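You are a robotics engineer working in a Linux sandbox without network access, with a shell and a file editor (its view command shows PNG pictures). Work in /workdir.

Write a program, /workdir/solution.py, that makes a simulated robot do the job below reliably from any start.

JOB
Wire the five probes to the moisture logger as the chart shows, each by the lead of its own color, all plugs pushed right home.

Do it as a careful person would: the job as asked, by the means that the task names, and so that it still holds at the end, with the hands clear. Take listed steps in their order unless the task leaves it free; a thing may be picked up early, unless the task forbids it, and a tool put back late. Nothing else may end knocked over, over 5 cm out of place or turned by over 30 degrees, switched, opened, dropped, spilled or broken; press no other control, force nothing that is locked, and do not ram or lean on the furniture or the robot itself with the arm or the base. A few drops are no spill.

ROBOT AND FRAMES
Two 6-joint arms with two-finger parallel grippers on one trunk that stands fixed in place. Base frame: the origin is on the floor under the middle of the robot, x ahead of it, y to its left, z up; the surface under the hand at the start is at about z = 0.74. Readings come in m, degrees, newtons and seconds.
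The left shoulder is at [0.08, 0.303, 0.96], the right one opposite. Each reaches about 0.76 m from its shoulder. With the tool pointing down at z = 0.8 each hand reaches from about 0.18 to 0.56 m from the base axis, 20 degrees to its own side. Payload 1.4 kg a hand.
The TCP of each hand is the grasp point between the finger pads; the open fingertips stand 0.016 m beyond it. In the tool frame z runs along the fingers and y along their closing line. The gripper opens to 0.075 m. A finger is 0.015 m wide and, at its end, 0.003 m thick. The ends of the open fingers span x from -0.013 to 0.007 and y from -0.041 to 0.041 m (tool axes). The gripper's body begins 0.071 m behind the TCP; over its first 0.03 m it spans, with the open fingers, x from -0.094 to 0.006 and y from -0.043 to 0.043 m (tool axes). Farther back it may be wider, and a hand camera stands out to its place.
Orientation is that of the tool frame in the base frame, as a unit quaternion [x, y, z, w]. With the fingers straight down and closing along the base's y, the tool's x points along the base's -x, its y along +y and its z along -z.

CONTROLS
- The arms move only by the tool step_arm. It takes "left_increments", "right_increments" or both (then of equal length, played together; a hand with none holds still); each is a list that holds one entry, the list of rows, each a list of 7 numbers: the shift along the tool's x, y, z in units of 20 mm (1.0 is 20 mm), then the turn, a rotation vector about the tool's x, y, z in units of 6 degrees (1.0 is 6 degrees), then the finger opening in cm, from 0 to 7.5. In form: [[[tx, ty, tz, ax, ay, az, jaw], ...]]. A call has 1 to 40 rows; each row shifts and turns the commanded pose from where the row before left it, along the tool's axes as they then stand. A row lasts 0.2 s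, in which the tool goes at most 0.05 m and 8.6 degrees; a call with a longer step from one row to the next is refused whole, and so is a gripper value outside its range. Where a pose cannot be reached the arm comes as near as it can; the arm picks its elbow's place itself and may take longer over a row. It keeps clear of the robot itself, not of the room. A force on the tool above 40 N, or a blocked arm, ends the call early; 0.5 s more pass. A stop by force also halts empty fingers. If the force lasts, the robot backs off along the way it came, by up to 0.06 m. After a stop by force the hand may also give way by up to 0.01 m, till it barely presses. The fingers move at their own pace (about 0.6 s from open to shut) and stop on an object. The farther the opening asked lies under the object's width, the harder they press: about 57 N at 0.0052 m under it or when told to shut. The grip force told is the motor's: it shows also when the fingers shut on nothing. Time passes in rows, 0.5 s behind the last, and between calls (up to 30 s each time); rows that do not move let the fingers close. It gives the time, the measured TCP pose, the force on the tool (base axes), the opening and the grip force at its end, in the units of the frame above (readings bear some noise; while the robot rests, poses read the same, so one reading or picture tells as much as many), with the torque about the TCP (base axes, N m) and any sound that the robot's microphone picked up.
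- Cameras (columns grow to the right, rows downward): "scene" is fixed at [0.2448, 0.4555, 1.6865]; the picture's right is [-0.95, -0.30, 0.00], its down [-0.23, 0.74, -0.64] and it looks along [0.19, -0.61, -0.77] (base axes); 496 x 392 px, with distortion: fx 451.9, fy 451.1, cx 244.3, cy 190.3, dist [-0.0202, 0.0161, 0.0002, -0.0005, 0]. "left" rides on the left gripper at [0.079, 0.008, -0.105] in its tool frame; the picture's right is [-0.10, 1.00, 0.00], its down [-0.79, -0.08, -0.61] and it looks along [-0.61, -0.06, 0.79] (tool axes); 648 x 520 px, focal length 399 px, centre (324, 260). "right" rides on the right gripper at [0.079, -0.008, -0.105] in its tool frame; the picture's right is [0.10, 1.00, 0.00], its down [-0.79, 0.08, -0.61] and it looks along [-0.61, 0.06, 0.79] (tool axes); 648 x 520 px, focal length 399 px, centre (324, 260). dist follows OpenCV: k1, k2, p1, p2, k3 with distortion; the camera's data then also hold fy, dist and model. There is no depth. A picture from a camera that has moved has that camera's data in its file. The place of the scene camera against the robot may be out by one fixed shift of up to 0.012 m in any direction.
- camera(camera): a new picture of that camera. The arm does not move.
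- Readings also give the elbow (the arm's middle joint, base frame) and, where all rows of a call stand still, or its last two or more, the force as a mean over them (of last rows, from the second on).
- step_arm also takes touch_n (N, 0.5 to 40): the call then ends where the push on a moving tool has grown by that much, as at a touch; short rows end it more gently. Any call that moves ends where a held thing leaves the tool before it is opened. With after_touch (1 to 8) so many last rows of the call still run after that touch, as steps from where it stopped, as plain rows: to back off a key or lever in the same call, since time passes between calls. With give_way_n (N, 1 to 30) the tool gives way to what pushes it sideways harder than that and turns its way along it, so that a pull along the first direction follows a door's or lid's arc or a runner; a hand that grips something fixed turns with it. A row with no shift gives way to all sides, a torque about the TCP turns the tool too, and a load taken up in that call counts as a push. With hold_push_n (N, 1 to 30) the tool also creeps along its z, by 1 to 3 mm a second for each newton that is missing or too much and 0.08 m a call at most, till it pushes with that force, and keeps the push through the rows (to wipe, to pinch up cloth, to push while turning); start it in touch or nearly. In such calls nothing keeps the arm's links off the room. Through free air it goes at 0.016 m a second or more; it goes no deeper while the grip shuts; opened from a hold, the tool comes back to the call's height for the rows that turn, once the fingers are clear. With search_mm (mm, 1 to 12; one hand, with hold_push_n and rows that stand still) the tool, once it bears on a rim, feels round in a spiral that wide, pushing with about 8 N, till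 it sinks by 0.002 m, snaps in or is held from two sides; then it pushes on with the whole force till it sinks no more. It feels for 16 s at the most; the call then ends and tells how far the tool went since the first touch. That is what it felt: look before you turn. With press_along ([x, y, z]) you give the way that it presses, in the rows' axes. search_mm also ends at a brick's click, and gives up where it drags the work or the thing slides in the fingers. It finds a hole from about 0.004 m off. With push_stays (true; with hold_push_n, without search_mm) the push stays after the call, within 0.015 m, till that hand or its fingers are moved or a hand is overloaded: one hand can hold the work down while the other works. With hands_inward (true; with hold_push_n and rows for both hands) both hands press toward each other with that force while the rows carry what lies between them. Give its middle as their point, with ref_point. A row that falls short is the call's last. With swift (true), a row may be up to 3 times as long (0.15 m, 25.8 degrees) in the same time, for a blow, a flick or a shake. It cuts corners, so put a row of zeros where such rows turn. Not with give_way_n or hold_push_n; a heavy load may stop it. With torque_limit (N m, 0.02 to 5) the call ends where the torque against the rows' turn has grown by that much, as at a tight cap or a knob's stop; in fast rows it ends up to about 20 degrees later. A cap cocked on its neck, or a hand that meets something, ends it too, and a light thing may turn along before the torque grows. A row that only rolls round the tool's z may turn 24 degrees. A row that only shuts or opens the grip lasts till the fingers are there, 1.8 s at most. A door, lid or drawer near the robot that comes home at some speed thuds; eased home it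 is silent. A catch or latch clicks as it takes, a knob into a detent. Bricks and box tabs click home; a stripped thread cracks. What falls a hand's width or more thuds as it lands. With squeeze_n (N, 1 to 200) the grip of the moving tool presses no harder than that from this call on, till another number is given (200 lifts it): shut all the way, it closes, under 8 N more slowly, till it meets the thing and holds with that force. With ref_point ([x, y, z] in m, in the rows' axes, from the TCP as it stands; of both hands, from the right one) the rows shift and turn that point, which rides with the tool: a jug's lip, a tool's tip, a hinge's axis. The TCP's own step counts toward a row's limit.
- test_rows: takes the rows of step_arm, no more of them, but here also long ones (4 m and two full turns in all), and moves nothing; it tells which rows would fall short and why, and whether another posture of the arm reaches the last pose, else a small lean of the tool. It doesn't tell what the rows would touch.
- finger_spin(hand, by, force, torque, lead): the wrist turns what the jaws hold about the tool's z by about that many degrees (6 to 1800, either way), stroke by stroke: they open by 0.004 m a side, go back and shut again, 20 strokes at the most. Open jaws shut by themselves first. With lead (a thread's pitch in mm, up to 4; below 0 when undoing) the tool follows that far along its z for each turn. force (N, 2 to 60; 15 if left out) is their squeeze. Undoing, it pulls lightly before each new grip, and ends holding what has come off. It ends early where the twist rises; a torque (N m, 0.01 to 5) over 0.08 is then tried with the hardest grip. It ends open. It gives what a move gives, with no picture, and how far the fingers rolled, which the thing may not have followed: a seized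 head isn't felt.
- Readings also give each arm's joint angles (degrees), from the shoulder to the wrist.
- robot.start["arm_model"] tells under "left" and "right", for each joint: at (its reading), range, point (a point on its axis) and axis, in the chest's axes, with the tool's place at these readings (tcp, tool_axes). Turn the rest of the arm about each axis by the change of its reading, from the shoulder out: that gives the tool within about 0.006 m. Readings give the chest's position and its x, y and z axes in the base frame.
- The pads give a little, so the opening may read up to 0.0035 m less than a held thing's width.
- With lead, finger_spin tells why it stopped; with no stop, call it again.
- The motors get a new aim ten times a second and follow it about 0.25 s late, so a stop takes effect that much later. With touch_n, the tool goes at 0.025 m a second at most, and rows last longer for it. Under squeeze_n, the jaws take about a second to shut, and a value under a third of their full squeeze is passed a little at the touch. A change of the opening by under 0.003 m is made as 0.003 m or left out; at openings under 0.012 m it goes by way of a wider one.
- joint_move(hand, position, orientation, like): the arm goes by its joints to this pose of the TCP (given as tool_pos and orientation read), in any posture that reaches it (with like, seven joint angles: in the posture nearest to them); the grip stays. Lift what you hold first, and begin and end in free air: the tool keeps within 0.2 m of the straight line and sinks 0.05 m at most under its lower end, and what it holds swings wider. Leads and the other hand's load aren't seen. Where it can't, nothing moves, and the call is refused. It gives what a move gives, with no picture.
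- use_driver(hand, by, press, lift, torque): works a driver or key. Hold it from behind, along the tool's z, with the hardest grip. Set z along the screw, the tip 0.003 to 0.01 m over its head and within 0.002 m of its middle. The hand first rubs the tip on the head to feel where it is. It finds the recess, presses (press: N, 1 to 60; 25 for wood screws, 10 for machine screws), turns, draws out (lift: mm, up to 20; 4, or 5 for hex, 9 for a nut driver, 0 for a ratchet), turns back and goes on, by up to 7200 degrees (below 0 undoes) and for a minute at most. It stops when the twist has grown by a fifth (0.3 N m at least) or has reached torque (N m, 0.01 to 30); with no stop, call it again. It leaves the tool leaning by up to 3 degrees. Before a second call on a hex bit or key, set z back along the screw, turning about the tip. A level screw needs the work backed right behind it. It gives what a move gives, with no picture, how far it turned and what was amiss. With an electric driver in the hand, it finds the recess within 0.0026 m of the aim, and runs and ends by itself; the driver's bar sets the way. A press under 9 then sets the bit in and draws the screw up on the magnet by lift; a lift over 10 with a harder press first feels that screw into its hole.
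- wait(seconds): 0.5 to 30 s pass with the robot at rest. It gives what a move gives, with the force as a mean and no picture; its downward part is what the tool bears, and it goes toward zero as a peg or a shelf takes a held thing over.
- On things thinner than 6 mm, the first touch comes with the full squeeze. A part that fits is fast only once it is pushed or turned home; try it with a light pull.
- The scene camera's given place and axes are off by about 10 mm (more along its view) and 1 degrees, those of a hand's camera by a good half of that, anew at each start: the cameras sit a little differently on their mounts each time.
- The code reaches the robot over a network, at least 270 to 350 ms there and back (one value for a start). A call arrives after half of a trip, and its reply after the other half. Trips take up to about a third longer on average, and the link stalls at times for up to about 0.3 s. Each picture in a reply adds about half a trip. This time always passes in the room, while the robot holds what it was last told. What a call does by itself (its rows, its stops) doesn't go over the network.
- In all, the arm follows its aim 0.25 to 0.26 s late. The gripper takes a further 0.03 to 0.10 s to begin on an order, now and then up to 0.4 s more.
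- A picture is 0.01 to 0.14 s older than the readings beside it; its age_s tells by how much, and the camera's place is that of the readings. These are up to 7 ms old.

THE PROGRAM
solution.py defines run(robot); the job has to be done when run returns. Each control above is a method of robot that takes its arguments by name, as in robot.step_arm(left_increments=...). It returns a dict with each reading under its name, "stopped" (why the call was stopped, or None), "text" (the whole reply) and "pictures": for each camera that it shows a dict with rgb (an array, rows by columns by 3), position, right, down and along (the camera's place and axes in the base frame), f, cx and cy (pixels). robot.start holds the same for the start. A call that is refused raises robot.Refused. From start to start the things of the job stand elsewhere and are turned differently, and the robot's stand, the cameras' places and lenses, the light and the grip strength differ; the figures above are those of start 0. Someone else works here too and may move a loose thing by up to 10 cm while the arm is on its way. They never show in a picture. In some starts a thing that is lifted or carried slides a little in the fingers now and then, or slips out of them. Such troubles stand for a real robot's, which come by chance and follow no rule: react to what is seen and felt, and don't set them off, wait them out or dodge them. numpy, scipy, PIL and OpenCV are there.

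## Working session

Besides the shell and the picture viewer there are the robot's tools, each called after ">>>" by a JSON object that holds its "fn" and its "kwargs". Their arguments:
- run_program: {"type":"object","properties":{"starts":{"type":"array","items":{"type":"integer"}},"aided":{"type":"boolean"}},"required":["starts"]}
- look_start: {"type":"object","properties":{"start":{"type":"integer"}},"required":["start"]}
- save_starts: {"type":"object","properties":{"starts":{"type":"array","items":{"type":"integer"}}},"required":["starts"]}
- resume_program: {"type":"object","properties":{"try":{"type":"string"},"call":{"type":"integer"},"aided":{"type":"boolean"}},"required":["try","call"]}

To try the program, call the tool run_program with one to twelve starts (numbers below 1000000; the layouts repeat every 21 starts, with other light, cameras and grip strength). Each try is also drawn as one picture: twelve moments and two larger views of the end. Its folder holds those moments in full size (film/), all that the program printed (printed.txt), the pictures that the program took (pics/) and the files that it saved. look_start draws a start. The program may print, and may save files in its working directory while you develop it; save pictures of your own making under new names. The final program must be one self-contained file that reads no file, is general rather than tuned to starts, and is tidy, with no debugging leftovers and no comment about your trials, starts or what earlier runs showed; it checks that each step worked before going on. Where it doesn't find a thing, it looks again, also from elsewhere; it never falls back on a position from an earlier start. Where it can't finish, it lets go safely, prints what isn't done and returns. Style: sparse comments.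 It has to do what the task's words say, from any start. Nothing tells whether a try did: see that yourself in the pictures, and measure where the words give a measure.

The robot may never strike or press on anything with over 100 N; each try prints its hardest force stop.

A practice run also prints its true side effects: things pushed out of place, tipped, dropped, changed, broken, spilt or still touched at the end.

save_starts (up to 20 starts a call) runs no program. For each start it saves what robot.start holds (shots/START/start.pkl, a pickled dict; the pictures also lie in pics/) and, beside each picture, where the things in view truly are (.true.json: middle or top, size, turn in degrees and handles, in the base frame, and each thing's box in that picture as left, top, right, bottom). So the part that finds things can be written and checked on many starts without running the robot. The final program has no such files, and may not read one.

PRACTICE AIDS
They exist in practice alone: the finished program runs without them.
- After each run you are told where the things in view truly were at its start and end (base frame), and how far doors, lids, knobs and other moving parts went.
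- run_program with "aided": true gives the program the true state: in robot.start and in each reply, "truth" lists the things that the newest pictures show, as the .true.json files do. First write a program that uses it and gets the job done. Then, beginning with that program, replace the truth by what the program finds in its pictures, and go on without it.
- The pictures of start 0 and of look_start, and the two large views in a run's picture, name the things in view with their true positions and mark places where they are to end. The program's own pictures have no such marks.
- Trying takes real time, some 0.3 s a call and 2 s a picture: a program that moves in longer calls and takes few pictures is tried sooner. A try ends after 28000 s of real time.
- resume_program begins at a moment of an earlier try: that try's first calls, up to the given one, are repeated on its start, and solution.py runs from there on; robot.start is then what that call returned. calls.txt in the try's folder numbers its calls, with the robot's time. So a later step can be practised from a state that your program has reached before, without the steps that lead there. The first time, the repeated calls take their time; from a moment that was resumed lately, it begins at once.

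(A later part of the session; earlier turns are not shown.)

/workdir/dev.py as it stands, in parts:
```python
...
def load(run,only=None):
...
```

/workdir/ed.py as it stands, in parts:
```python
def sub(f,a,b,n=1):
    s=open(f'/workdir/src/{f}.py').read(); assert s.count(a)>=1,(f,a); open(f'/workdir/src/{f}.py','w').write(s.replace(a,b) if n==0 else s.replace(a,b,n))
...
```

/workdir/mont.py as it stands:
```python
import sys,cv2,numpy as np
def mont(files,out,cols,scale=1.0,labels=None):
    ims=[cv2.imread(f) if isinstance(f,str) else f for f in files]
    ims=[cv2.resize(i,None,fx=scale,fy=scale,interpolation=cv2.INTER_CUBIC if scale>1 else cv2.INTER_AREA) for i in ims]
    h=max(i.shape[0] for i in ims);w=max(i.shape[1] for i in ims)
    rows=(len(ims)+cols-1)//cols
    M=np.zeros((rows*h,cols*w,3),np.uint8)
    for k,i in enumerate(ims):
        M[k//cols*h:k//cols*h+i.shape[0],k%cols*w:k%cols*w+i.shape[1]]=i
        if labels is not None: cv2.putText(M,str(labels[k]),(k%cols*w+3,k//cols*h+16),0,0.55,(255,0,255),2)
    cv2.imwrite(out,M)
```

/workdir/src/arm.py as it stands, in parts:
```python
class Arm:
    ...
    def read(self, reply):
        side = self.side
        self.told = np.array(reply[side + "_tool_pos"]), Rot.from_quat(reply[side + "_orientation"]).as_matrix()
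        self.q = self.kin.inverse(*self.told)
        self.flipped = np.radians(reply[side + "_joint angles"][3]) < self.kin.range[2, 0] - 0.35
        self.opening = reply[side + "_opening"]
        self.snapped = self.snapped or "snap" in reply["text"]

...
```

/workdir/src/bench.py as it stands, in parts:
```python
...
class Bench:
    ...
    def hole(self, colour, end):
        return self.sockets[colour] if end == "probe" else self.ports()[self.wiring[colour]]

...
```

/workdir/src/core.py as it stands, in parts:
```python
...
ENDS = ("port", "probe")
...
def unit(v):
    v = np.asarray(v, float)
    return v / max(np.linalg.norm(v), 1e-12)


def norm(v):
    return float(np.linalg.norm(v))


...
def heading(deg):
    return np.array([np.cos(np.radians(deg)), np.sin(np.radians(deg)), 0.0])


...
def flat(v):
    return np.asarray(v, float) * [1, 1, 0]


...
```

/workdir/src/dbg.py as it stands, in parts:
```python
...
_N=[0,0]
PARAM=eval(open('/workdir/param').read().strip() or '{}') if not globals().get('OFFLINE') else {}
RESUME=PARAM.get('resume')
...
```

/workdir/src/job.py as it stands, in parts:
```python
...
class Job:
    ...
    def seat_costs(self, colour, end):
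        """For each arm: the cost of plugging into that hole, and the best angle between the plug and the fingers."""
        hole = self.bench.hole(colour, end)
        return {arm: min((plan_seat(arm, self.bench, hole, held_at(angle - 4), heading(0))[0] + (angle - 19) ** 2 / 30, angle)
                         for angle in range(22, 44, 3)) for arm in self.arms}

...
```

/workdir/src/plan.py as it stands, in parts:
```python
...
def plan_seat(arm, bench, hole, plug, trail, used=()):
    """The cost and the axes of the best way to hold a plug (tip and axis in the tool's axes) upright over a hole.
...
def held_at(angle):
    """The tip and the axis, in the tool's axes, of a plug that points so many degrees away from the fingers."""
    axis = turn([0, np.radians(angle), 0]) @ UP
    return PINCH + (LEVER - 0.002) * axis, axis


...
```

```bash
cd /workdir && cat > t58.py <<'EOF'
from dev import *
import dev
dev.log=lambda *a:None
for run in sys.argv[1:]:
    job,V=load(run,set()); b=job.bench; b.seated=set(); print('==',run)
    for c in ('blue','yellow','green','red','white'):
        line=c[0]
        for end in ENDS:
            sc=job.seat_costs(c,end); h=b.hole(c,end)
            for a,(cost,goal) in sc.items():
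                if cost<np.inf:
                    s=f' {end[:2]}-{a.side[0]} r{norm(flat(h)-a.base):.2f} {cost:.1f}/{goal}'
                    for al in (15,25,35):
                        k,R=plan_seat(a,b,h,held_at(al),heading(0))
                        inward=unit(a.base-flat(h)); tw=unit(flat(R[:,0])); s+=f' [{al}:{k:.0f},{np.degrees(np.arctan2(np.cross(inward,tw)[2],inward@tw)):.0f}]'
                    line+=s
            b.seated.add((c,end))
        print(line)
EOF
python3 t58.py 034_start44 034_start47 034_start54 026_start15
```

```text
== 034_start44
b po-l r0.58 14.7/34 [15:inf,-100] [25:inf,-100] [35:6,30] po-r r0.35 0.4/22 [15:0,0] [25:0,0] [35:1,-60] pr-l r0.62 28.4/43 [15:inf,-100] [25:inf,-100] [35:inf,-100] pr-r r0.46 0.4/22 [15:0,0] [25:1,-50] [35:2,-70]
y po-r r0.33 0.3/22 [15:0,0] [25:0,0] [35:2,-50] pr-r r0.45 0.4/22 [15:0,0] [25:1,40] [35:2,70]
g po-l r0.62 33.5/43 [15:inf,-100] [25:inf,-100] [35:inf,-100] po-r r0.33 1.7/22 [15:1,-10] [25:1,-10] [35:4,-10] pr-l r0.52 0.8/22 [15:4,0] [25:2,50] [35:4,60] pr-r r0.56 8.0/28 [15:inf,-100] [25:5,0] [35:5,-50]
r po-r r0.33 0.3/22 [15:0,-0] [25:0,0] [35:2,60] pr-r r0.43 0.3/22 [15:0,0] [25:1,40] [35:3,-70]
w po-r r0.32 1.5/22 [15:1,-0] [25:1,0] [35:4,-0] pr-r r0.51 0.6/22 [15:0,0] [25:1,60] [35:2,80]
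== 034_start47
b po-l r0.55 6.6/28 [15:inf,-100] [25:4,20] [35:5,50] po-r r0.38 0.5/22 [15:0,-0] [25:0,-10] [35:1,-60] pr-r r0.54 4.2/25 [15:inf,-100] [25:3,-30] [35:5,-50]
y po-l r0.63 29.3/43 [15:inf,-100] [25:inf,-100] [35:inf,-100] po-r r0.35 0.3/22 [15:0,0] [25:0,0] [35:2,-60] pr-r r0.51 0.3/22 [15:0,0] [25:2,60] [35:3,70]
g po-l r0.59 20.6/34 [15:inf,-100] [25:inf,-100] [35:11,30] po-r r0.36 1.9/22 [15:2,-20] [25:1,-10] [35:5,-20] pr-l r0.50 0.5/22 [15:0,0] [25:1,60] [35:3,70] pr-r r0.61 23.3/40 [15:inf,-100] [25:inf,-100] [35:10,0]
r po-r r0.35 0.3/22 [15:0,0] [25:0,0] [35:2,60] pr-r r0.49 0.3/22 [15:0,0] [25:2,-50] [35:3,-80]
w po-r r0.34 1.5/22 [15:1,0] [25:1,0] [35:5,0] pr-r r0.49 0.4/22 [15:0,0] [25:1,50] [35:2,80]
== 034_start54
b po-l r0.56 6.6/28 [15:inf,-100] [25:4,20] [35:5,50] po-r r0.41 0.5/22 [15:0,0] [25:1,-30] [35:2,-70] pr-l r0.61 23.4/40 [15:inf,-100] [25:inf,-100] [35:10,0] pr-r r0.55 5.8/28 [15:inf,-100] [25:3,-20] [35:5,-50]
y po-l r0.63 28.3/43 [15:inf,-100] [25:inf,-100] [35:inf,-100] po-r r0.38 0.4/22 [15:0,0] [25:0,-20] [35:2,-60] pr-r r0.50 0.3/22 [15:0,0] [25:2,60] [35:3,80]
g po-l r0.59 20.2/34 [15:inf,-100] [25:inf,-100] [35:10,30] po-r r0.40 1.8/22 [15:2,-20] [25:2,-20] [35:5,-20] pr-l r0.52 0.5/22 [15:3,0] [25:2,60] [35:3,70] pr-r r0.62 27.2/43 [15:inf,-100] [25:inf,-100] [35:inf,-100]
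r po-r r0.37 0.3/22 [15:0,0] [25:0,0] [35:2,-60] pr-r r0.50 0.3/22 [15:0,0] [25:2,-60] [35:3,-80]
w po-r r0.38 1.6/22 [15:1,0] [25:1,0] [35:5,-10] pr-r r0.53 2.4/22 [15:inf,-100] [25:3,50] [35:4,60]
== 026_start15
b po-l r0.35 0.6/22 [15:0,0] [25:0,0] [35:1,-60] pr-l r0.46 0.4/22 [15:0,0] [25:1,-50] [35:2,-70]
y po-l r0.32 0.4/22 [15:0,0] [25:0,0] [35:2,-50] pr-l r0.46 0.4/22 [15:0,-0] [25:1,50] [35:2,70]
g po-l r0.33 1.8/22 [15:2,-10] [25:1,-10] [35:4,-30] pr-l r0.53 1.2/22 [15:inf,-100] [25:2,-50] [35:4,-60]
r po-l r0.33 0.3/22 [15:0,0] [25:0,0] [35:2,50] pr-l r0.43 0.7/22 [15:0,20] [25:1,40] [35:2,70]
w po-l r0.32 1.5/22 [15:1,0] [25:1,0] [35:4,0] pr-l r0.54 3.4/25 [15:inf,-100] [25:3,40] [35:4,60] pr-r r0.55 6.2/28 [15:inf,-100] [25:4,-10] [35:5,-50]
```

```bash
cd /workdir && echo "{'limit':1300}" > param && python3 - <<'EOF'
from ed import *
sub('dbg',"PARAM=eval(open('/workdir/param').read().strip() or '{}') if not globals().get('OFFLINE') else {}","PARAM={}#PARAM")
EOF
cat > build.sh <<'EOF'
#!/bin/bash
cd /workdir; cat src/core.py src/dbg.py src/view.py src/arm.py src/see.py src/bench.py src/plan.py src/job.py $@ | sed "s|^PARAM={}#PARAM|PARAM=$(cat param)|" > solution.py; python3 -c "import ast;ast.parse(open('solution.py').read())"
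EOF
./build.sh && grep -n "^PARAM" solution.py; cp -r src old/src_044
```

```text
173:PARAM={'limit':1300}
```

>>> {"fn": "run_program", "kwargs": {"starts": [111,112,113]}}

```text
start 111: the program ran to its end; ended at 2694 s after 1198 calls; force stops 0; side effects: none; picture: runs/044_start111/film.png
truly, at the start (base frame, m): blue probe lead middle [0.375, -0.514, 0.743]; blue probe plug middle [0.39, -0.387, 0.746], turned -11.0 degrees; blue probe plug middle [0.435, -0.401, 0.746], turned 5.0 degrees; green probe lead middle [0.693, -0.216, 0.743]; green probe plug middle [0.629, -0.105, 0.746], turned -178.0 degrees; green probe plug middle [0.675, -0.089, 0.746], turned -169.0 degrees; yellow probe lead middle [0.335, 0.066, 0.735]; yellow probe plug middle [0.391, 0.181, 0.747], turned -40.0 degrees; yellow probe plug middle [0.428, 0.151, 0.746], turned -39.0 degrees; white probe lead middle [0.495, 0.156, 0.743]; white probe plug middle [0.55, 0.272, 0.746], turned 114.0 degrees; white probe plug middle [0.588, 0.243, 0.746], turned 129.0 degrees; red probe lead middle [0.669, -0.604, 0.743]; red probe plug middle [0.635, -0.481, 0.746], turned 43.0 degrees; red probe plug middle [0.683, -0.477, 0.746], turned 174.0 degrees; moisture logger middle [0.426, -0.216, 0.762], turned -89.0 degrees
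truly, at the end (base frame, m): blue probe lead middle [0.532, -0.136, 0.822]; blue probe plug middle [0.43, -0.119, 0.797], turned -46.0 degrees; blue probe plug middle [0.541, -0.082, 0.823], turned -46.0 degrees; green probe lead middle [0.399, -0.069, 0.778]; green probe plug middle [0.465, 0.048, 0.747], turned -170.0 degrees; green probe plug middle [0.431, -0.164, 0.797], turned -155.0 degrees; yellow probe lead middle [0.495, -0.302, 0.822]; yellow probe plug middle [0.432, -0.209, 0.797], turned -48.0 degrees; yellow probe plug middle [0.557, -0.358, 0.822], turned 25.0 degrees; white probe lead middle [0.515, -0.379, 0.837]; white probe plug middle [0.433, -0.254, 0.798], turned 127.0 degrees; white probe plug middle [0.527, -0.502, 0.822], turned -75.0 degrees; red probe lead middle [0.55, -0.306, 0.867]; red probe plug middle [0.433, -0.299, 0.797], turned -34.0 degrees; red probe plug middle [0.558, -0.219, 0.822], turned -159.0 degrees; air probe stand middle [0.527, -0.502, 0.775], turned -107.0 degrees
Not done: the green lead is not in its probe.

start 112: the program crashed; ended at 3401 s after 1300 calls; force stops 0; side effects: ml white lead b on the floor; picture: runs/044_start112/film.png
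truly, at the start (base frame, m): blue probe lead middle [0.314, -0.591, 0.742]; blue probe plug middle [0.335, -0.465, 0.746], turned -21.0 degrees; blue probe plug middle [0.38, -0.482, 0.746], turned -21.0 degrees; green probe lead middle [0.679, -0.357, 0.743]; green probe plug middle [0.65, -0.232, 0.746], turned 165.0 degrees; green probe plug middle [0.698, -0.23, 0.746], turned 174.0 degrees; yellow probe lead middle [0.312, -0.033, 0.742]; yellow probe plug middle [0.321, 0.095, 0.746], turned -15.0 degrees; yellow probe plug middle [0.367, 0.082, 0.746], turned -15.0 degrees; white probe lead middle [0.572, 0.126, 0.743]; white probe plug middle [0.488, 0.19, 0.746], turned 137.0 degrees; white probe plug middle [0.529, 0.164, 0.747], turned -156.0 degrees; red probe lead middle [0.595, -0.511, 0.743]; red probe plug middle [0.641, -0.392, 0.746], turned -6.0 degrees; red probe plug middle [0.682, -0.418, 0.746], turned 137.0 degrees; door slab core middle [0.506, -0.373, 0.775], turned -98.0 degrees
truly, at the end (base frame, m): blue probe lead middle [0.497, -0.155, 0.824]; blue probe plug middle [0.402, -0.143, 0.797], turned -54.0 degrees; blue probe plug middle [0.507, -0.092, 0.822], turned -43.0 degrees; green probe lead middle [0.501, -0.072, 0.856]; green probe plug middle [0.398, -0.188, 0.797], turned -6.0 degrees; green probe plug middle [0.523, 0.051, 0.822], turned -152.0 degrees; yellow probe lead middle [0.515, -0.304, 0.818]; yellow probe plug middle [0.394, -0.232, 0.797], turned 38.0 degrees; red probe lead middle [0.482, -0.288, 0.811]; red probe plug middle [0.504, -0.237, 0.822], turned -65.0 degrees; oak test block middle [0.523, 0.051, 0.775], turned -93.0 degrees; window slab core middle [0.507, -0.092, 0.775], turned -93.0 degrees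; moisture logger middle [0.389, -0.232, 0.762], turned -95.0 degrees; middle slab core middle [0.504, -0.237, 0.775], turned -100.0 degrees; air probe stand middle [0.48, -0.546, 0.775], turned -101.0 degrees
Traceback (most recent call last):
  File "solution.py", line 2219, in run
    job.wire(colour)
    ~~~~~~~~^^^^^^^^
  File "solution.py", line 2183, in wire
    moves = 0 if self.advance(colour, self.open_ends(colour)[0], 9 + 4 * moves) else moves + 1
                 ~~~~~~~~~~~~^^^^^^^^^^^^^^^^^^^^^^^^^^^^^^^^^^^^^^^^^^^^^^^^^^
  File "solution.py", line 2149, in advance
    views = look(colour)
  File "solution.py", line 1710, in search
    views = views[-6:] + first + self.inspect(target, 0.38, (80, -80))
                                 ~~~~~~~~~~~~^^^^^^^^^^^^^^^^^^^^^^^^^
  File "solution.py", line 1665, in inspect
    views = list(filter(None, (self.glance(target, distance, roll) for roll in rolls)))
  File "solution.py", line 1665, in <genexpr>
    views = list(filter(None, (self.glance(target, distance, roll) for roll in rolls)))
                               ~~~~~~~~~~~^^^^^^^^^^^^^^^^^^^^^^^^
  File "solution.py", line 1582, in glance
    self.use(arm).travel(p, R)
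    ~~~~~~~~~~~~~~~~~~~~^^^^^^
  File "solution.py", line 494, in travel
    return self.follow(self.line(now, first, 0.03) + across + self.line(last, (p, R), 0.025))
           ~~~~~~~~~~~^^^^^^^^^^^^^^^^^^^^^^^^^^^^^^^^^^^^^^^^^^^^^^^^^^^^^^^^^^^^^^^^^^^^^^^
  File "solution.py", line 469, in follow
    return self.play(self.leading([q for q in track if self.kin.margin(q) > -3]), rest)
           ~~~~~~~~~^^^^^^^^^^^^^^^^^^^^^^^^^^^^^^^^^^^^^^^^^^^^^^^^^^^^^^^^^^^^^^^^^^^
  File "solution.py", line 430, in play
    reply = self.robot.step_arm(**{self.side + "_increments": [rows]}, **options)
  File "solution.py", line 184, in f
    if _N[0]>PARAM.get('limit',1500): raise SystemError('limit')
                                      ^^^^^^^^^^^^^^^^^^^^^^^^^^
SystemError: limit

start 113: the program ran to its end; ended at 1479 s after 662 calls; force stops 0; side effects: none; picture: runs/044_start113/film.png
truly, at the start (base frame, m): blue probe lead middle [0.401, -0.534, 0.743]; blue probe plug middle [0.346, -0.421, 0.746], turned 22.0 degrees; blue probe plug middle [0.391, -0.405, 0.746], turned 30.0 degrees; green probe lead middle [0.674, -0.326, 0.743]; green probe plug middle [0.606, -0.218, 0.746], turned -177.0 degrees; green probe plug middle [0.651, -0.2, 0.746], turned -167.0 degrees; yellow probe lead middle [0.363, 0.028, 0.743]; yellow probe plug middle [0.359, 0.156, 0.746], turned 23.0 degrees; yellow probe plug middle [0.406, 0.149, 0.746], turned 2.0 degrees; white probe lead middle [0.67, 0.03, 0.743]; white probe plug middle [0.614, 0.136, 0.746], turned -158.0 degrees; white probe plug middle [0.655, 0.16, 0.746], turned -159.0 degrees; red probe lead middle [0.663, -0.571, 0.743]; red probe plug middle [0.61, -0.455, 0.746], turned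 52.0 degrees; red probe plug middle [0.657, -0.443, 0.746], turned -177.0 degrees; moisture logger middle [0.378, -0.213, 0.762], turned -95.0 degrees
truly, at the end (base frame, m): blue probe lead middle [0.494, -0.129, 0.807]; blue probe plug middle [0.392, -0.124, 0.797], turned -16.0 degrees; blue probe plug middle [0.503, -0.083, 0.823], turned -44.0 degrees; green probe lead middle [0.482, -0.031, 0.843]; green probe plug middle [0.526, 0.095, 0.822], turned 103.0 degrees; green probe plug middle [0.387, -0.169, 0.797], turned -146.0 degrees; yellow probe lead middle [0.475, -0.318, 0.833]; yellow probe plug middle [0.383, -0.214, 0.797], turned -70.0 degrees; yellow probe plug middle [0.501, -0.362, 0.824], turned -35.0 degrees; white probe lead middle [0.467, -0.39, 0.834]; white probe plug middle [0.491, -0.525, 0.822], turned 180.0 degrees; white probe plug middle [0.379, -0.258, 0.797], turned -27.0 degrees; red probe lead middle [0.491, -0.277, 0.809]; red probe plug middle [0.375, -0.303, 0.797], turned 12.0 degrees; red probe plug middle [0.507, -0.228, 0.822], turned -129.0 degrees; air probe stand middle [0.491, -0.525, 0.775], turned -115.0 degrees
```

```bash
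cd /workdir && python3 dg.py 044_start111 044_start112 044_start113
```

```text
== runs/044_start111
54 b (380,-394>71)(426,-409>72)v1 port:0.6 GR[0,0,15][-3,-3,1][-2,-1,1] 68 W|10|15 20 HO 20 H....p SEATED
105 b (431,-455>-102)v1 probe:2.3 GR[0,0,0][1,3,3][2,1,3] 82 W|10|13|19|23 26 25 H...p SEATED
150 y (387,171>50)(423,141>55)v1 port:37.5 GR[180,0,-24][1,2,4][1,2,4] put[408,-402] HO
177 y (402,-438>102)v1 port:-0.3 GR[0,0,15][-3,-2,0][-2,-2,0] 70 W|10|12 26 HO 24 H....ppp SEATED
233 y (425,-510>-65)v1 probe:3.4 GR[24,0,15][-2,-2,0][-3,-1,0] 72 W|10|15|17 25 24 H.....ppp SEATED
291 w (546,259>44)(585,232>49)v1 port:inf GL[180,8,0][0,4,7][1,8,8] put[433,-42] HO
315 w (430,-20>-99)v1 port:5.2 GR[0,6,0][-1,2,3][0,6,3] 87 W|10|16|22|28 20 HO 21 H...ppp SEATED
370 w (417,-578>-86)v1 probe:1.2 GR[12,0,15][-3,1,0][-2,-1,0] 69 W|10|12 22 21 H...pp SEATED
414 g (672,-100>109)v1 port:inf GRn[0,-28,-12][2,1,1][3,-1,3][3,-1,3] put[408,-402] HO
440 g (423,-437>44)v1 port:0.3 GR[0,0,15][-4,-2,0][-3,2,1] 68 W|10|12|14 17 HO 19 H...ppp SEATED
492 g (454,97>77)v1 probe:6.7 GL[24,-6,15][-4,-2,5][-4,-5,6] 74 W|10|15 62 W|10|12|16 59 W|10|16|22|28 18 sock 16 H- FAILED put[416,77]
552 g (444,33>156)v1 probe:3.6 GL[0,0,0][2,-1,6][2,-4,7] 83 W|10|12 83 W|10|12 81 W|10|14 80 W|10|7|10 80 FAILED put[416,77]
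615 sock g (426,39>117)v1 probe:26.6 GL[0,0,0] unseen[1,-2,6][1,-4,6] put[446,78]
637 g (445,34>102)v1 probe:26.4 GL[0,0,0] unseen[0,0,2][2,-1,6] put[446,78]
656 g (446,32>102)v1 probe:26.4 GL[0,0,0] unseen[-1,2,6][0,-1,7] put[446,78]
675 g (447,28>98)v1 probe:26.4 GL[0,0,0][-1,0,6][1,-2,7] put[446,78]
695 g (448,30>107)v1 probe:26.4 GL[0,0,0] unseen[3,0,7][3,-3,7] put[446,78]
714 g (447,31>108)v1 probe:26.4 GL[0,0,0] unseen[0,2,2][1,2,4] 84 W|10|10|14 84 W|10|11|15 83 W|10|10 81 W|10|4 82 FAILED put[446,78]
774 r (629,-494>92)(676,-491>97)v1 port:inf GR[180,16,0][3,0,-1][3,2,1] put[423,-402] HO
796 r (424,-436>122)v1 port:5.4 GR[-12,0,0][0,1,2][0,0,3] 85 W|10|16|21 23 HO 23 H..pp SEATED
839 r (415,-590>-106)v1 probe:4.7 GR[0,0,0][1,1,1][2,0,2] 86 W|10|16|22 23 23 H....p SEATED logger ! EMPTY white probe 1
896 sock g (442,39>99)v1 probe:inf GL[0,0,0][-2,2,6][-2,0,7] put[477,85]
919 g (462,47>95)v1 probe:inf GL[0,0,0][-1,-2,7][0,-3,7] put[477,85]
938 g (462,40>93)v1 probe:inf GL[0,0,0][0,-2,7][2,-6,7] put[477,85]
957 g (463,42>100)v1 probe:inf GL[0,0,0][1,-2,7][2,-5,7] put[477,85]
976 g (461,42>97)v1 probe:inf GL[0,0,0][-1,-2,7][0,-4,7] put[477,85]
995 g (463,42>97)v1 probe:inf GL[0,0,0][0,-2,7][1,-5,7] put[477,85]
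1014 g (461,40>96)v1 probe:inf GL[0,0,0][1,-2,7][2,-6,7] put[477,85]
1047 g (461,42>98)v1 probe:inf GL[0,0,0][0,0,3][0,0,4] put[477,85]
1068 g (463,43>88)v1 probe:inf GL[0,0,0][3,0,7][4,-4,7] put[477,85]
1088 g (462,41>97)v1 probe:inf GL[0,0,0][0,-2,7][2,-6,7] put[477,85]
1107 g (462,41>99)v1 probe:inf GL[0,0,0][-1,0,7][0,-3,7] put[477,85]
1126 g (463,42>93)v1 probe:inf GL[0,0,0][3,0,7][4,-4,7] put[477,85]
1145 g (462,38>95)v1 probe:inf GL[0,0,0][3,-1,7][4,-5,7] put[477,85]
1164 g (461,39>98)v1 probe:inf GL[0,0,0][1,1,7][3,-3,7] put[477,85]
== runs/044_start112
54 y (307,98>71)(354,86>72)v1 port:6.3 GR[-36,0,15][1,4,-2][1,0,-1] 69 W|10|13|16 20 HO 23 23 H...pppppp SEATED
114 y v1 probe:inf tr0.45 y (436,23>54)v3 probe:inf GL[0,-8,12][-2,1,2][-2,-1,3] put[363,34]
144 y (379,22>100)v1 probe:3.7 GR[-12,0,0][0,-1,0][0,-3,0] 85 W|10|11|17 36 W|10|9 24 24 H...ppp SEATED
200 b (331,-463>69)(377,-479>70)v1 port:1.5 GR[0,0,15][-2,-4,0][-2,-3,0] 67 W|10|11 24 HO 25 H....pp SEATED
255 b (386,-459>-103)v1 probe:2.5 GR[0,0,0][-1,2,3][0,0,3] 82 W|10|13|19 31 W|10|9 27 27 H...ppp SEATED
312 w (475,196>58)(516,171>58)v1 port:inf GL[180,0,0][-1,1,6][-1,3,6] put[381,-44] HO
336 w v1 port:inf tr0.02 tr0.47 w v6 port:inf GRc[-52,15,24] unseen
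355 w v1 port:inf tr0.0 tr0.34 w v6 port:inf GRc[0,0,0][0,-2,3][0,-3,3] MISS
382 w v1 port:inf tr0.0 tr0.26 w v6 port:inf GLc[180,0,12][0,2,1][0,2,2] MISS
410 w v1 port:inf tr0.03 tr0.47 w v6 port:inf GRc[18,-15,24] unseen
430 w v1 port:inf tr0.0 tr0.22 tr0.22 tr0.22 tr0.29 w v9 port:inf
467 w v1 port:inf tr0.0 tr0.3 w v6 port:inf GLc[180,0,24][1,1,0][1,1,1] MISS
497 r (638,-386>60)v1 port:6.3 GR[12,0,22] ! crowded
504 r (639,-387>59)v1 port:26.5 GRn[0,-14,0][0,1,2][-1,-1,4][-1,-2,4] put[381,-385] HO
530 r (371,-421>131)v1 port:0.7 GR[0,0,15][-1,-3,0][0,-2,0] 67 W|10|10|13 18 HO 20 H...pp SEATED
581 r (377,-1>111)v1 probe:3.2 GR[0,0,0][0,-1,0][0,-4,0] 85 W|10|13|19 44 W|10|12|13 31 W|10|9 30 27 28 H...pppppppp SEATED
650 g (644,-225>91)(692,-222>91)v1 port:8.4 GR[24,-6,22][0,3,0][0,3,0] 64 W|10|7 21 HO 22 H...ppppp SEATED
704 g (370,126>104)v1 probe:-0.1 GL[0,0,15][-2,-2,2][-1,-4,3] 67 W|10|8|10 1 FAILED put[391,75]
740 g (385,39>-71)v1 probe:2.6 GL[24,0,15] ! replan 3.8[-1,-4,3][-1,2,3] 69 W|10|14|20 42 W|10|13|15 39 W|10|14|16 42 W|10|14|19|23|28 STOP@799 FAILED put NONE logger
807 g (341,-81>-6)v2 probe:7.1 GR[24,0,15][-2,1,1][-1,-1,1] 84 W|10|12|16|17 46 W|10|10 33 34 H.......p STOP@889pp STOP@892p STOP@894p SEATED
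915 w v1 port:inf tr0.0 tr0.34 w v6 port:inf GRc[180,0,0][1,-1,2][0,1,2] MISS
945 w v1 port:inf tr0.0 tr0.31 w v6 port:inf GLc[0,0,-36][0,-1,0][0,-1,1] MISS
974 w v1 port:inf tr0.0 tr0.22 tr0.22 tr0.46 w v9 port:inf GRc[180,-15,24] unseen
1011 w v1 port:inf tr0.0 tr0.31 w v6 port:inf GRc[0,0,0] unseen
1029 w v1 port:inf tr0.0 tr0.33 w v6 port:inf GRc[180,0,0][1,-1,3][0,2,3] MISS
1057 w v1 port:inf tr0.0 tr0.31 w v6 port:inf GRc[0,0,0][2,0,3][2,1,3] MISS
1084 w v1 port:inf tr0.0 tr0.22 tr0.26 w v9 port:inf
1121 w v1 port:inf tr0.0 tr0.33 w v6 port:inf GRc[180,0,0][-1,-12,-5][0,-4,-1] MISS
1150 w v1 port:inf tr0.0 tr0.31 w v6 port:inf GRc[180,0,0][-2,9,-1][-2,5,3] MISS
1175 w v1 port:inf tr0.0 tr0.3 w v6 port:inf GLc[180,0,-36][0,0,1][-2,-3,2] MISS
1203 w v1 port:inf tr0.0 tr0.12 tr0.22 tr0.22 tr0.47 w v9 port:inf
1239 w v1 port:inf tr0.0 tr0.32 w v6 port:inf GRc[0,0,12][0,2,-6][0,-4,-2] MISS
1268 w v1 port:inf tr0.0 tr0.3 w v6 port:inf GLc[0,0,12][-3,-1,1][-2,1,2] MISS
1296 w v1 port:inf
== runs/044_start113
54 b (350,-421>107)(396,-405>108)v1 port:1.0 GR[0,0,15][0,-2,1][1,-6,1] 69 W|10|9|11 21 HO sock 22 H- sock 20 H...p SEATED
106 b (421,-440>-96)v1 probe:3.9 GR[0,6,0][1,1,3][0,7,4] 82? W|10|12|18 27 27 H....p SEATED
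156 y (357,160>79)(405,153>80)v1 port:7.7 GR[-36,0,15][-4,2,-1][-3,-1,-1] 69 W|10|7|9 27 HO 26 H....p SEATED
212 y (430,-494>-68)v1 probe:11.8 GR[144,0,-12] unseen[-1,1,3][-1,-1,4] put[375,-471]
231 y (400,-442>-139)v1 probe:2.5 GR[0,0,0][2,1,3][2,1,3] 82 W|10|10|14 22 22 H..pppppppp SEATED
277 g (609,-216>111)(654,-199>111)v1 port:13.6 GR[180,24,0][5,3,2][5,5,5] put[382,-391] HO
298 g (381,-420>58)v1 port:0.2 GR[0,0,15][-3,-3,2][-2,-3,2] 76 W|10|14 24 HO 24 H...ppp SEATED
350 g (408,154>74)v1 probe:-0.3 GL[0,0,15][-3,-2,0][-2,-3,1] 67 W|10|14 24 24 H...pp SEATED
397 w (655,161>121)(614,136>120)v1 port:inf GL[0,-8,-33] unseen[4,2,2][4,1,3] put[381,-30] HO
419 w (388,13>-121)v1 port:4.9 GR[0,0,0][1,1,2][1,3,2] 84? W|10|15|18 33 W|10|7 20 HO 22 H...ppp SEATED
481 w (388,-537>-119)v1 probe:-1.2 GR[0,0,15][-4,0,0][-3,2,1] 69 W|10|11 22 21 H...p SEATED
523 r (615,-454>103)(661,-442>100)v1 port:23.4 GR[0,-8,-24][4,2,2][4,0,3] put[382,-391] HO
544 r (390,-432>137)v1 port:2.2 GR[0,0,8][0,-2,2][0,-4,2] 75 W|10|7 28 HO 26 H....pppppppppp SEATED
602 r (417,-556>-114)v1 probe:4.6 GR[-12,6,8][-2,0,1][-2,4,2] 75 W|10|10|12 19 18 H..pp SEATED
```

View /workdir/runs/044_start111/film.png

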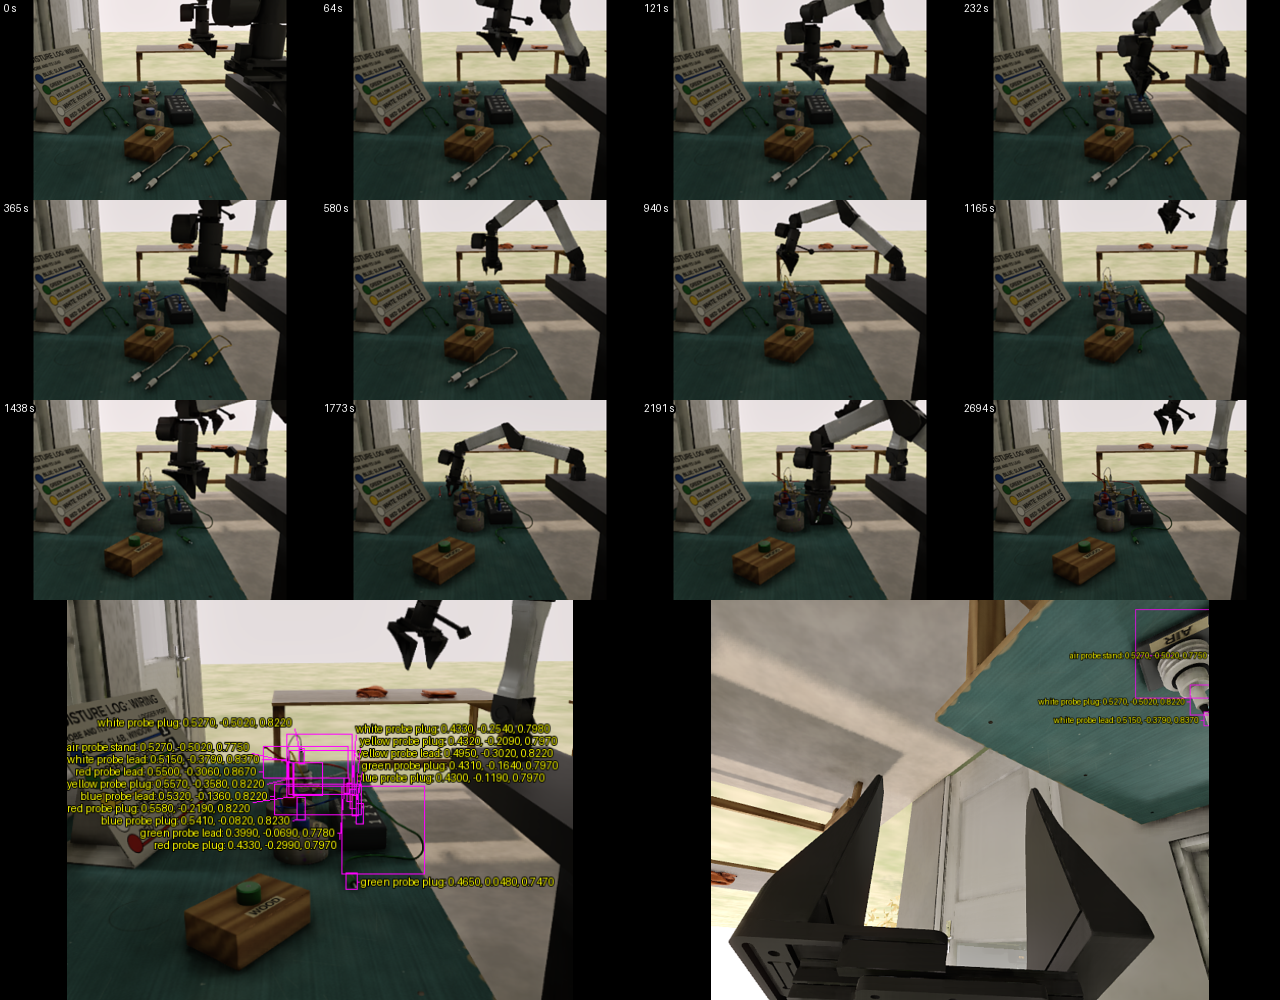

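```bash
cd /workdir && grep -n "SOCKET\|calibrated\|LOGGER" runs/044_start111/log.txt; awk '/CHECKPOINT 492/,/CHECKPOINT 637/' runs/044_start111/log.txt | cut -c1-200 | grep -v "^#.*lag" | head -150
```

```text
50:calibrated 110 0.42 0.01 [  424.6  -221.8 -1556.4] {'blue': array([537.1, -89. ]), 'green': array([543.6,  82.1]), 'yellow': array([ 551.6, -365.3]), 'white': array([ 520.3, -510.1]), 'red': array([ 553.2, -226.1])}
53:calibrated 158 0.4 0.01 [  424.5  -223.2 -1556.7] {'blue': array([537.3, -89.4]), 'green': array([544.2,  81.7]), 'yellow': array([ 551.3, -366.2]), 'white': array([ 520.1, -510.4]), 'red': array([ 553.3, -227.2])}
56:calibrated 236 0.48 0.03 [  425.   -222.3 -1557.3] {'blue': array([538. , -88.7]), 'green': array([544.3,  82.6]), 'yellow': array([ 551.9, -365.8]), 'white': array([ 520.5, -510.9]), 'red': array([ 553.7, -226.6])}
865:  SOCKET MOVED 542 green [561.8 110.7 810. ]
977:  SOCKET MOVED 620 green [587.5 142.9 810. ]
1433:  LOGGER MOVED [  425.9  -215.7 -1557.3]
1447:  SOCKET MOVED 901 green [613.9 173.  810. ]
CHECKPOINT 492
#496 pic left p [398.8 184.7 905.9]
located green [454.1  97.9 746.5][22.1 97.5] 1 views TRUE 
    option left [454.1  97.9 746.5] seat 2.5 22 grasp 6.5 usual 12.8 extra 6.7
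plan green probe 6.7
grasp left 0.0065 [454.1  97.9 746.5] cost 6.5 [24. -6. 15.] 0.030723557537230484
#499 pic left p [436.   87.1 813.4]
  seen 499 (array([2.7, 0.5, 0. ]), array([23.4, 97.2]))
#501 pic left p [447.7  94.3 779.4]
  seen 501 (array([-0.8,  0.5,  0. ]), array([21.9, 97.6]))
  off [-3.8 -1.9  5.2]
  off3 [-3.9 -5.3  6.1]
  holds True 0.0119
#509 pic left p [442.2  87.2 814.5]
  held 509 green alpha 74.7 [ 4.2 -0.8] score 7.8 
wall [491.6  32.2 749. ] [70.7 70.7] [18.7] goal 22 deeper 0
  stage [10.   5.1 15.3]
  stage [15.1 -1.2 -2. ]
#518 pic left p [462.2   2.4 849.3]
  held 518 green alpha 62.0 [ 3.6 -1.1] score 8.5 
wall [497.5  28.8 749. ] [70.7 70.7] [6.] goal 22 deeper 16.8
  stage [10.   2.6  5.5]
  stage [12.6  3.3 -1.4]
  stage [16.  -5.  -2.5]
#528 pic left p [483.   12.1 852.9]
  held 528 green alpha 59.5 [ 3.6 -0.9] score 8.6 
wall [ 377.2 -133.   749. ] [96.2 27.2] [3.5] goal 22 deeper 0.0
  stage [10.   6.   4.2]
  stage [16.   6.   0.4]
  stage [22.   6.   0.4]
  stage [28.  -6.  -1.5]
#539 pic left p [ 351.8 -136.4  832.8]
  held 539 green alpha 18.0 [ 1.3 -0.8] score 8.2 
#542 pic left p [539.5  84.9 874.6]
  SOCKET MOVED 542 green [561.8 110.7 810. ]
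  held 542 green alpha 16.0 [ 1.5 -0.6] score 8.8 
  hole 542 None seat 2.1 roll -0.0 
#544 pic left p [539.3  85.8 895.8]
FAILED green probe
put down 36.2 (array([416.9,  77.6, 740. ]), array([-35.5,  93.5]))
#553 pic right p [ 410.2 -223.8  948.3]
  lid 553 0.53 [-3.1 -0.3] share 1.0
CHECKPOINT 552
#557 pic left p [398.2  56.6 907.9]
  lid 557 0.47 [ 3.5 -0.4] share 0.32
located green [444.5  33.  746.5][-91.4  40.5] 1 views TRUE 
    option left [444.5  33.  746.5] seat 3.0 25 grasp 2.1 usual 25.6 extra 3.6
plan green probe 3.6
grasp left 0.0065 [444.5  33.  746.5] cost 2.1 [-0.  0.  0.] 0.031
#560 pic left p [444.7  32.3 816.6]
  seen 560 (array([-0.8,  1.6,  0. ]), array([-91.5,  40.3]))
#562 pic left p [441.9  33.2 781.2]
  seen 562 (array([ 0.5, -1.2,  0. ]), array([-91.7,  39.9]))
  off [ 2.1 -1.3  6.3]
  off3 [ 2.2 -3.5  6.6]
  holds True 0.0121
#570 pic left p [446.5  33.  810.3]
  held 570 green alpha 83.0 [-3.9 -1.2] score 7.7 
wall [515.   56.9 749. ] [70.7 70.7] [12.] goal 25 deeper 0
  stage [10.   2.4 10.6]
  stage [12.4  1.3  1.3]
#579 pic left p [488.2  25.3 839.1]
  held 579 green alpha 83.0 [-3.9 -1.1] score 7.6 
wall [509.1  60.3 749. ] [70.7 70.7] [18.] goal 25 deeper 13.0
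  stage [10.   2.9 15.6]
  stage [12.9  1.2  1.5]
#588 pic left p [487.   41.4 836.8]
  held 588 green alpha 81.5 [-3.9 -1.1] score 7.9 
wall [509.1  60.3 749. ] [70.7 70.7] [16.5] goal 25 deeper 26.0
  stage [10.   4.1 14.5]
  stage [14.1  0.7  1.5]
#597 pic left p [497.8  51.4 839.4]
  held 597 green alpha 80.5 [-3.9 -1.1] score 7.9 
wall [515.   56.9 749. ] [70.7 70.7] [15.5] goal 25 deeper 30.0
  stage [10.  -2.9 12.5]
  stage [7.1 3.6 0.5]
  stage [10.7 -1.5  0.2]
#607 pic left p [507.5  51.5 843.1]
  held 607 green alpha 80.0 [-3.9 -1.1] score 7.9 
FAILED green probe
put down 40.5 (array([416.9,  77.6, 740. ]), array([-35.5,  93.5]))
#616 pic right p [ 410.1 -224.2  948.1]
  lid 616 0.53 [-3.2  0. ] share 1.0
CHECKPOINT 615
#620 pic left p [400.7  59.7 907.9]
  SOCKET MOVED 620 green [587.5 142.9 810. ]
  lid 620 0.46 [ 3.6 -0.8] share 0.32
located green [426.3  39.1 746.5][-46.7  88.4] 1 views TRUE 
    option left [426.3  39.1 746.5] seat 5.8 28 grasp 1.5 usual 30 extra 26.6
plan green probe 26.6
  by plug left [426.3  39.1 746.5] 0.0 40.0
  by plug right [426.3  39.1 746.5] 0.0 40.0
  by plug left [426.3  39.1 746.5] 6.0 46.0
  by plug right [426.3  39.1 746.5] 6.0 46.2
grasp left 0.0065 [426.3  39.1 746.5] cost 0.0 [-0.  0.  0.] 0.031
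#623 pic left p [424.9  39.2 816.2]
  seen 623 (array([1.3, 1.9, 0. ]), array([-45.7,  89. ]))
#625 pic left p [427.6  40.2 780. ]
  seen 625 None
  off [ 0.7 -1.5  6.4]
  off3 [ 1.3 -3.7  6.5]
  holds True 0.0119
put down 40.0 (array([446.9,  78. , 740. ]), array([ -1.3, 100. ]))
CHECKPOINT 637
```

```bash
cd /workdir && ls runs/044_start111/film; cat runs/044_start111/printed.txt | head -30
```

```text
00_0s.png
01_64s.png
02_121s.png
03_232s.png
04_365s.png
05_580s.png
06_940s.png
07_1165s.png
08_1438s.png
09_1773s.png
10_2191s.png
11_2694s.png
Not done: the green lead is not in its probe.
```

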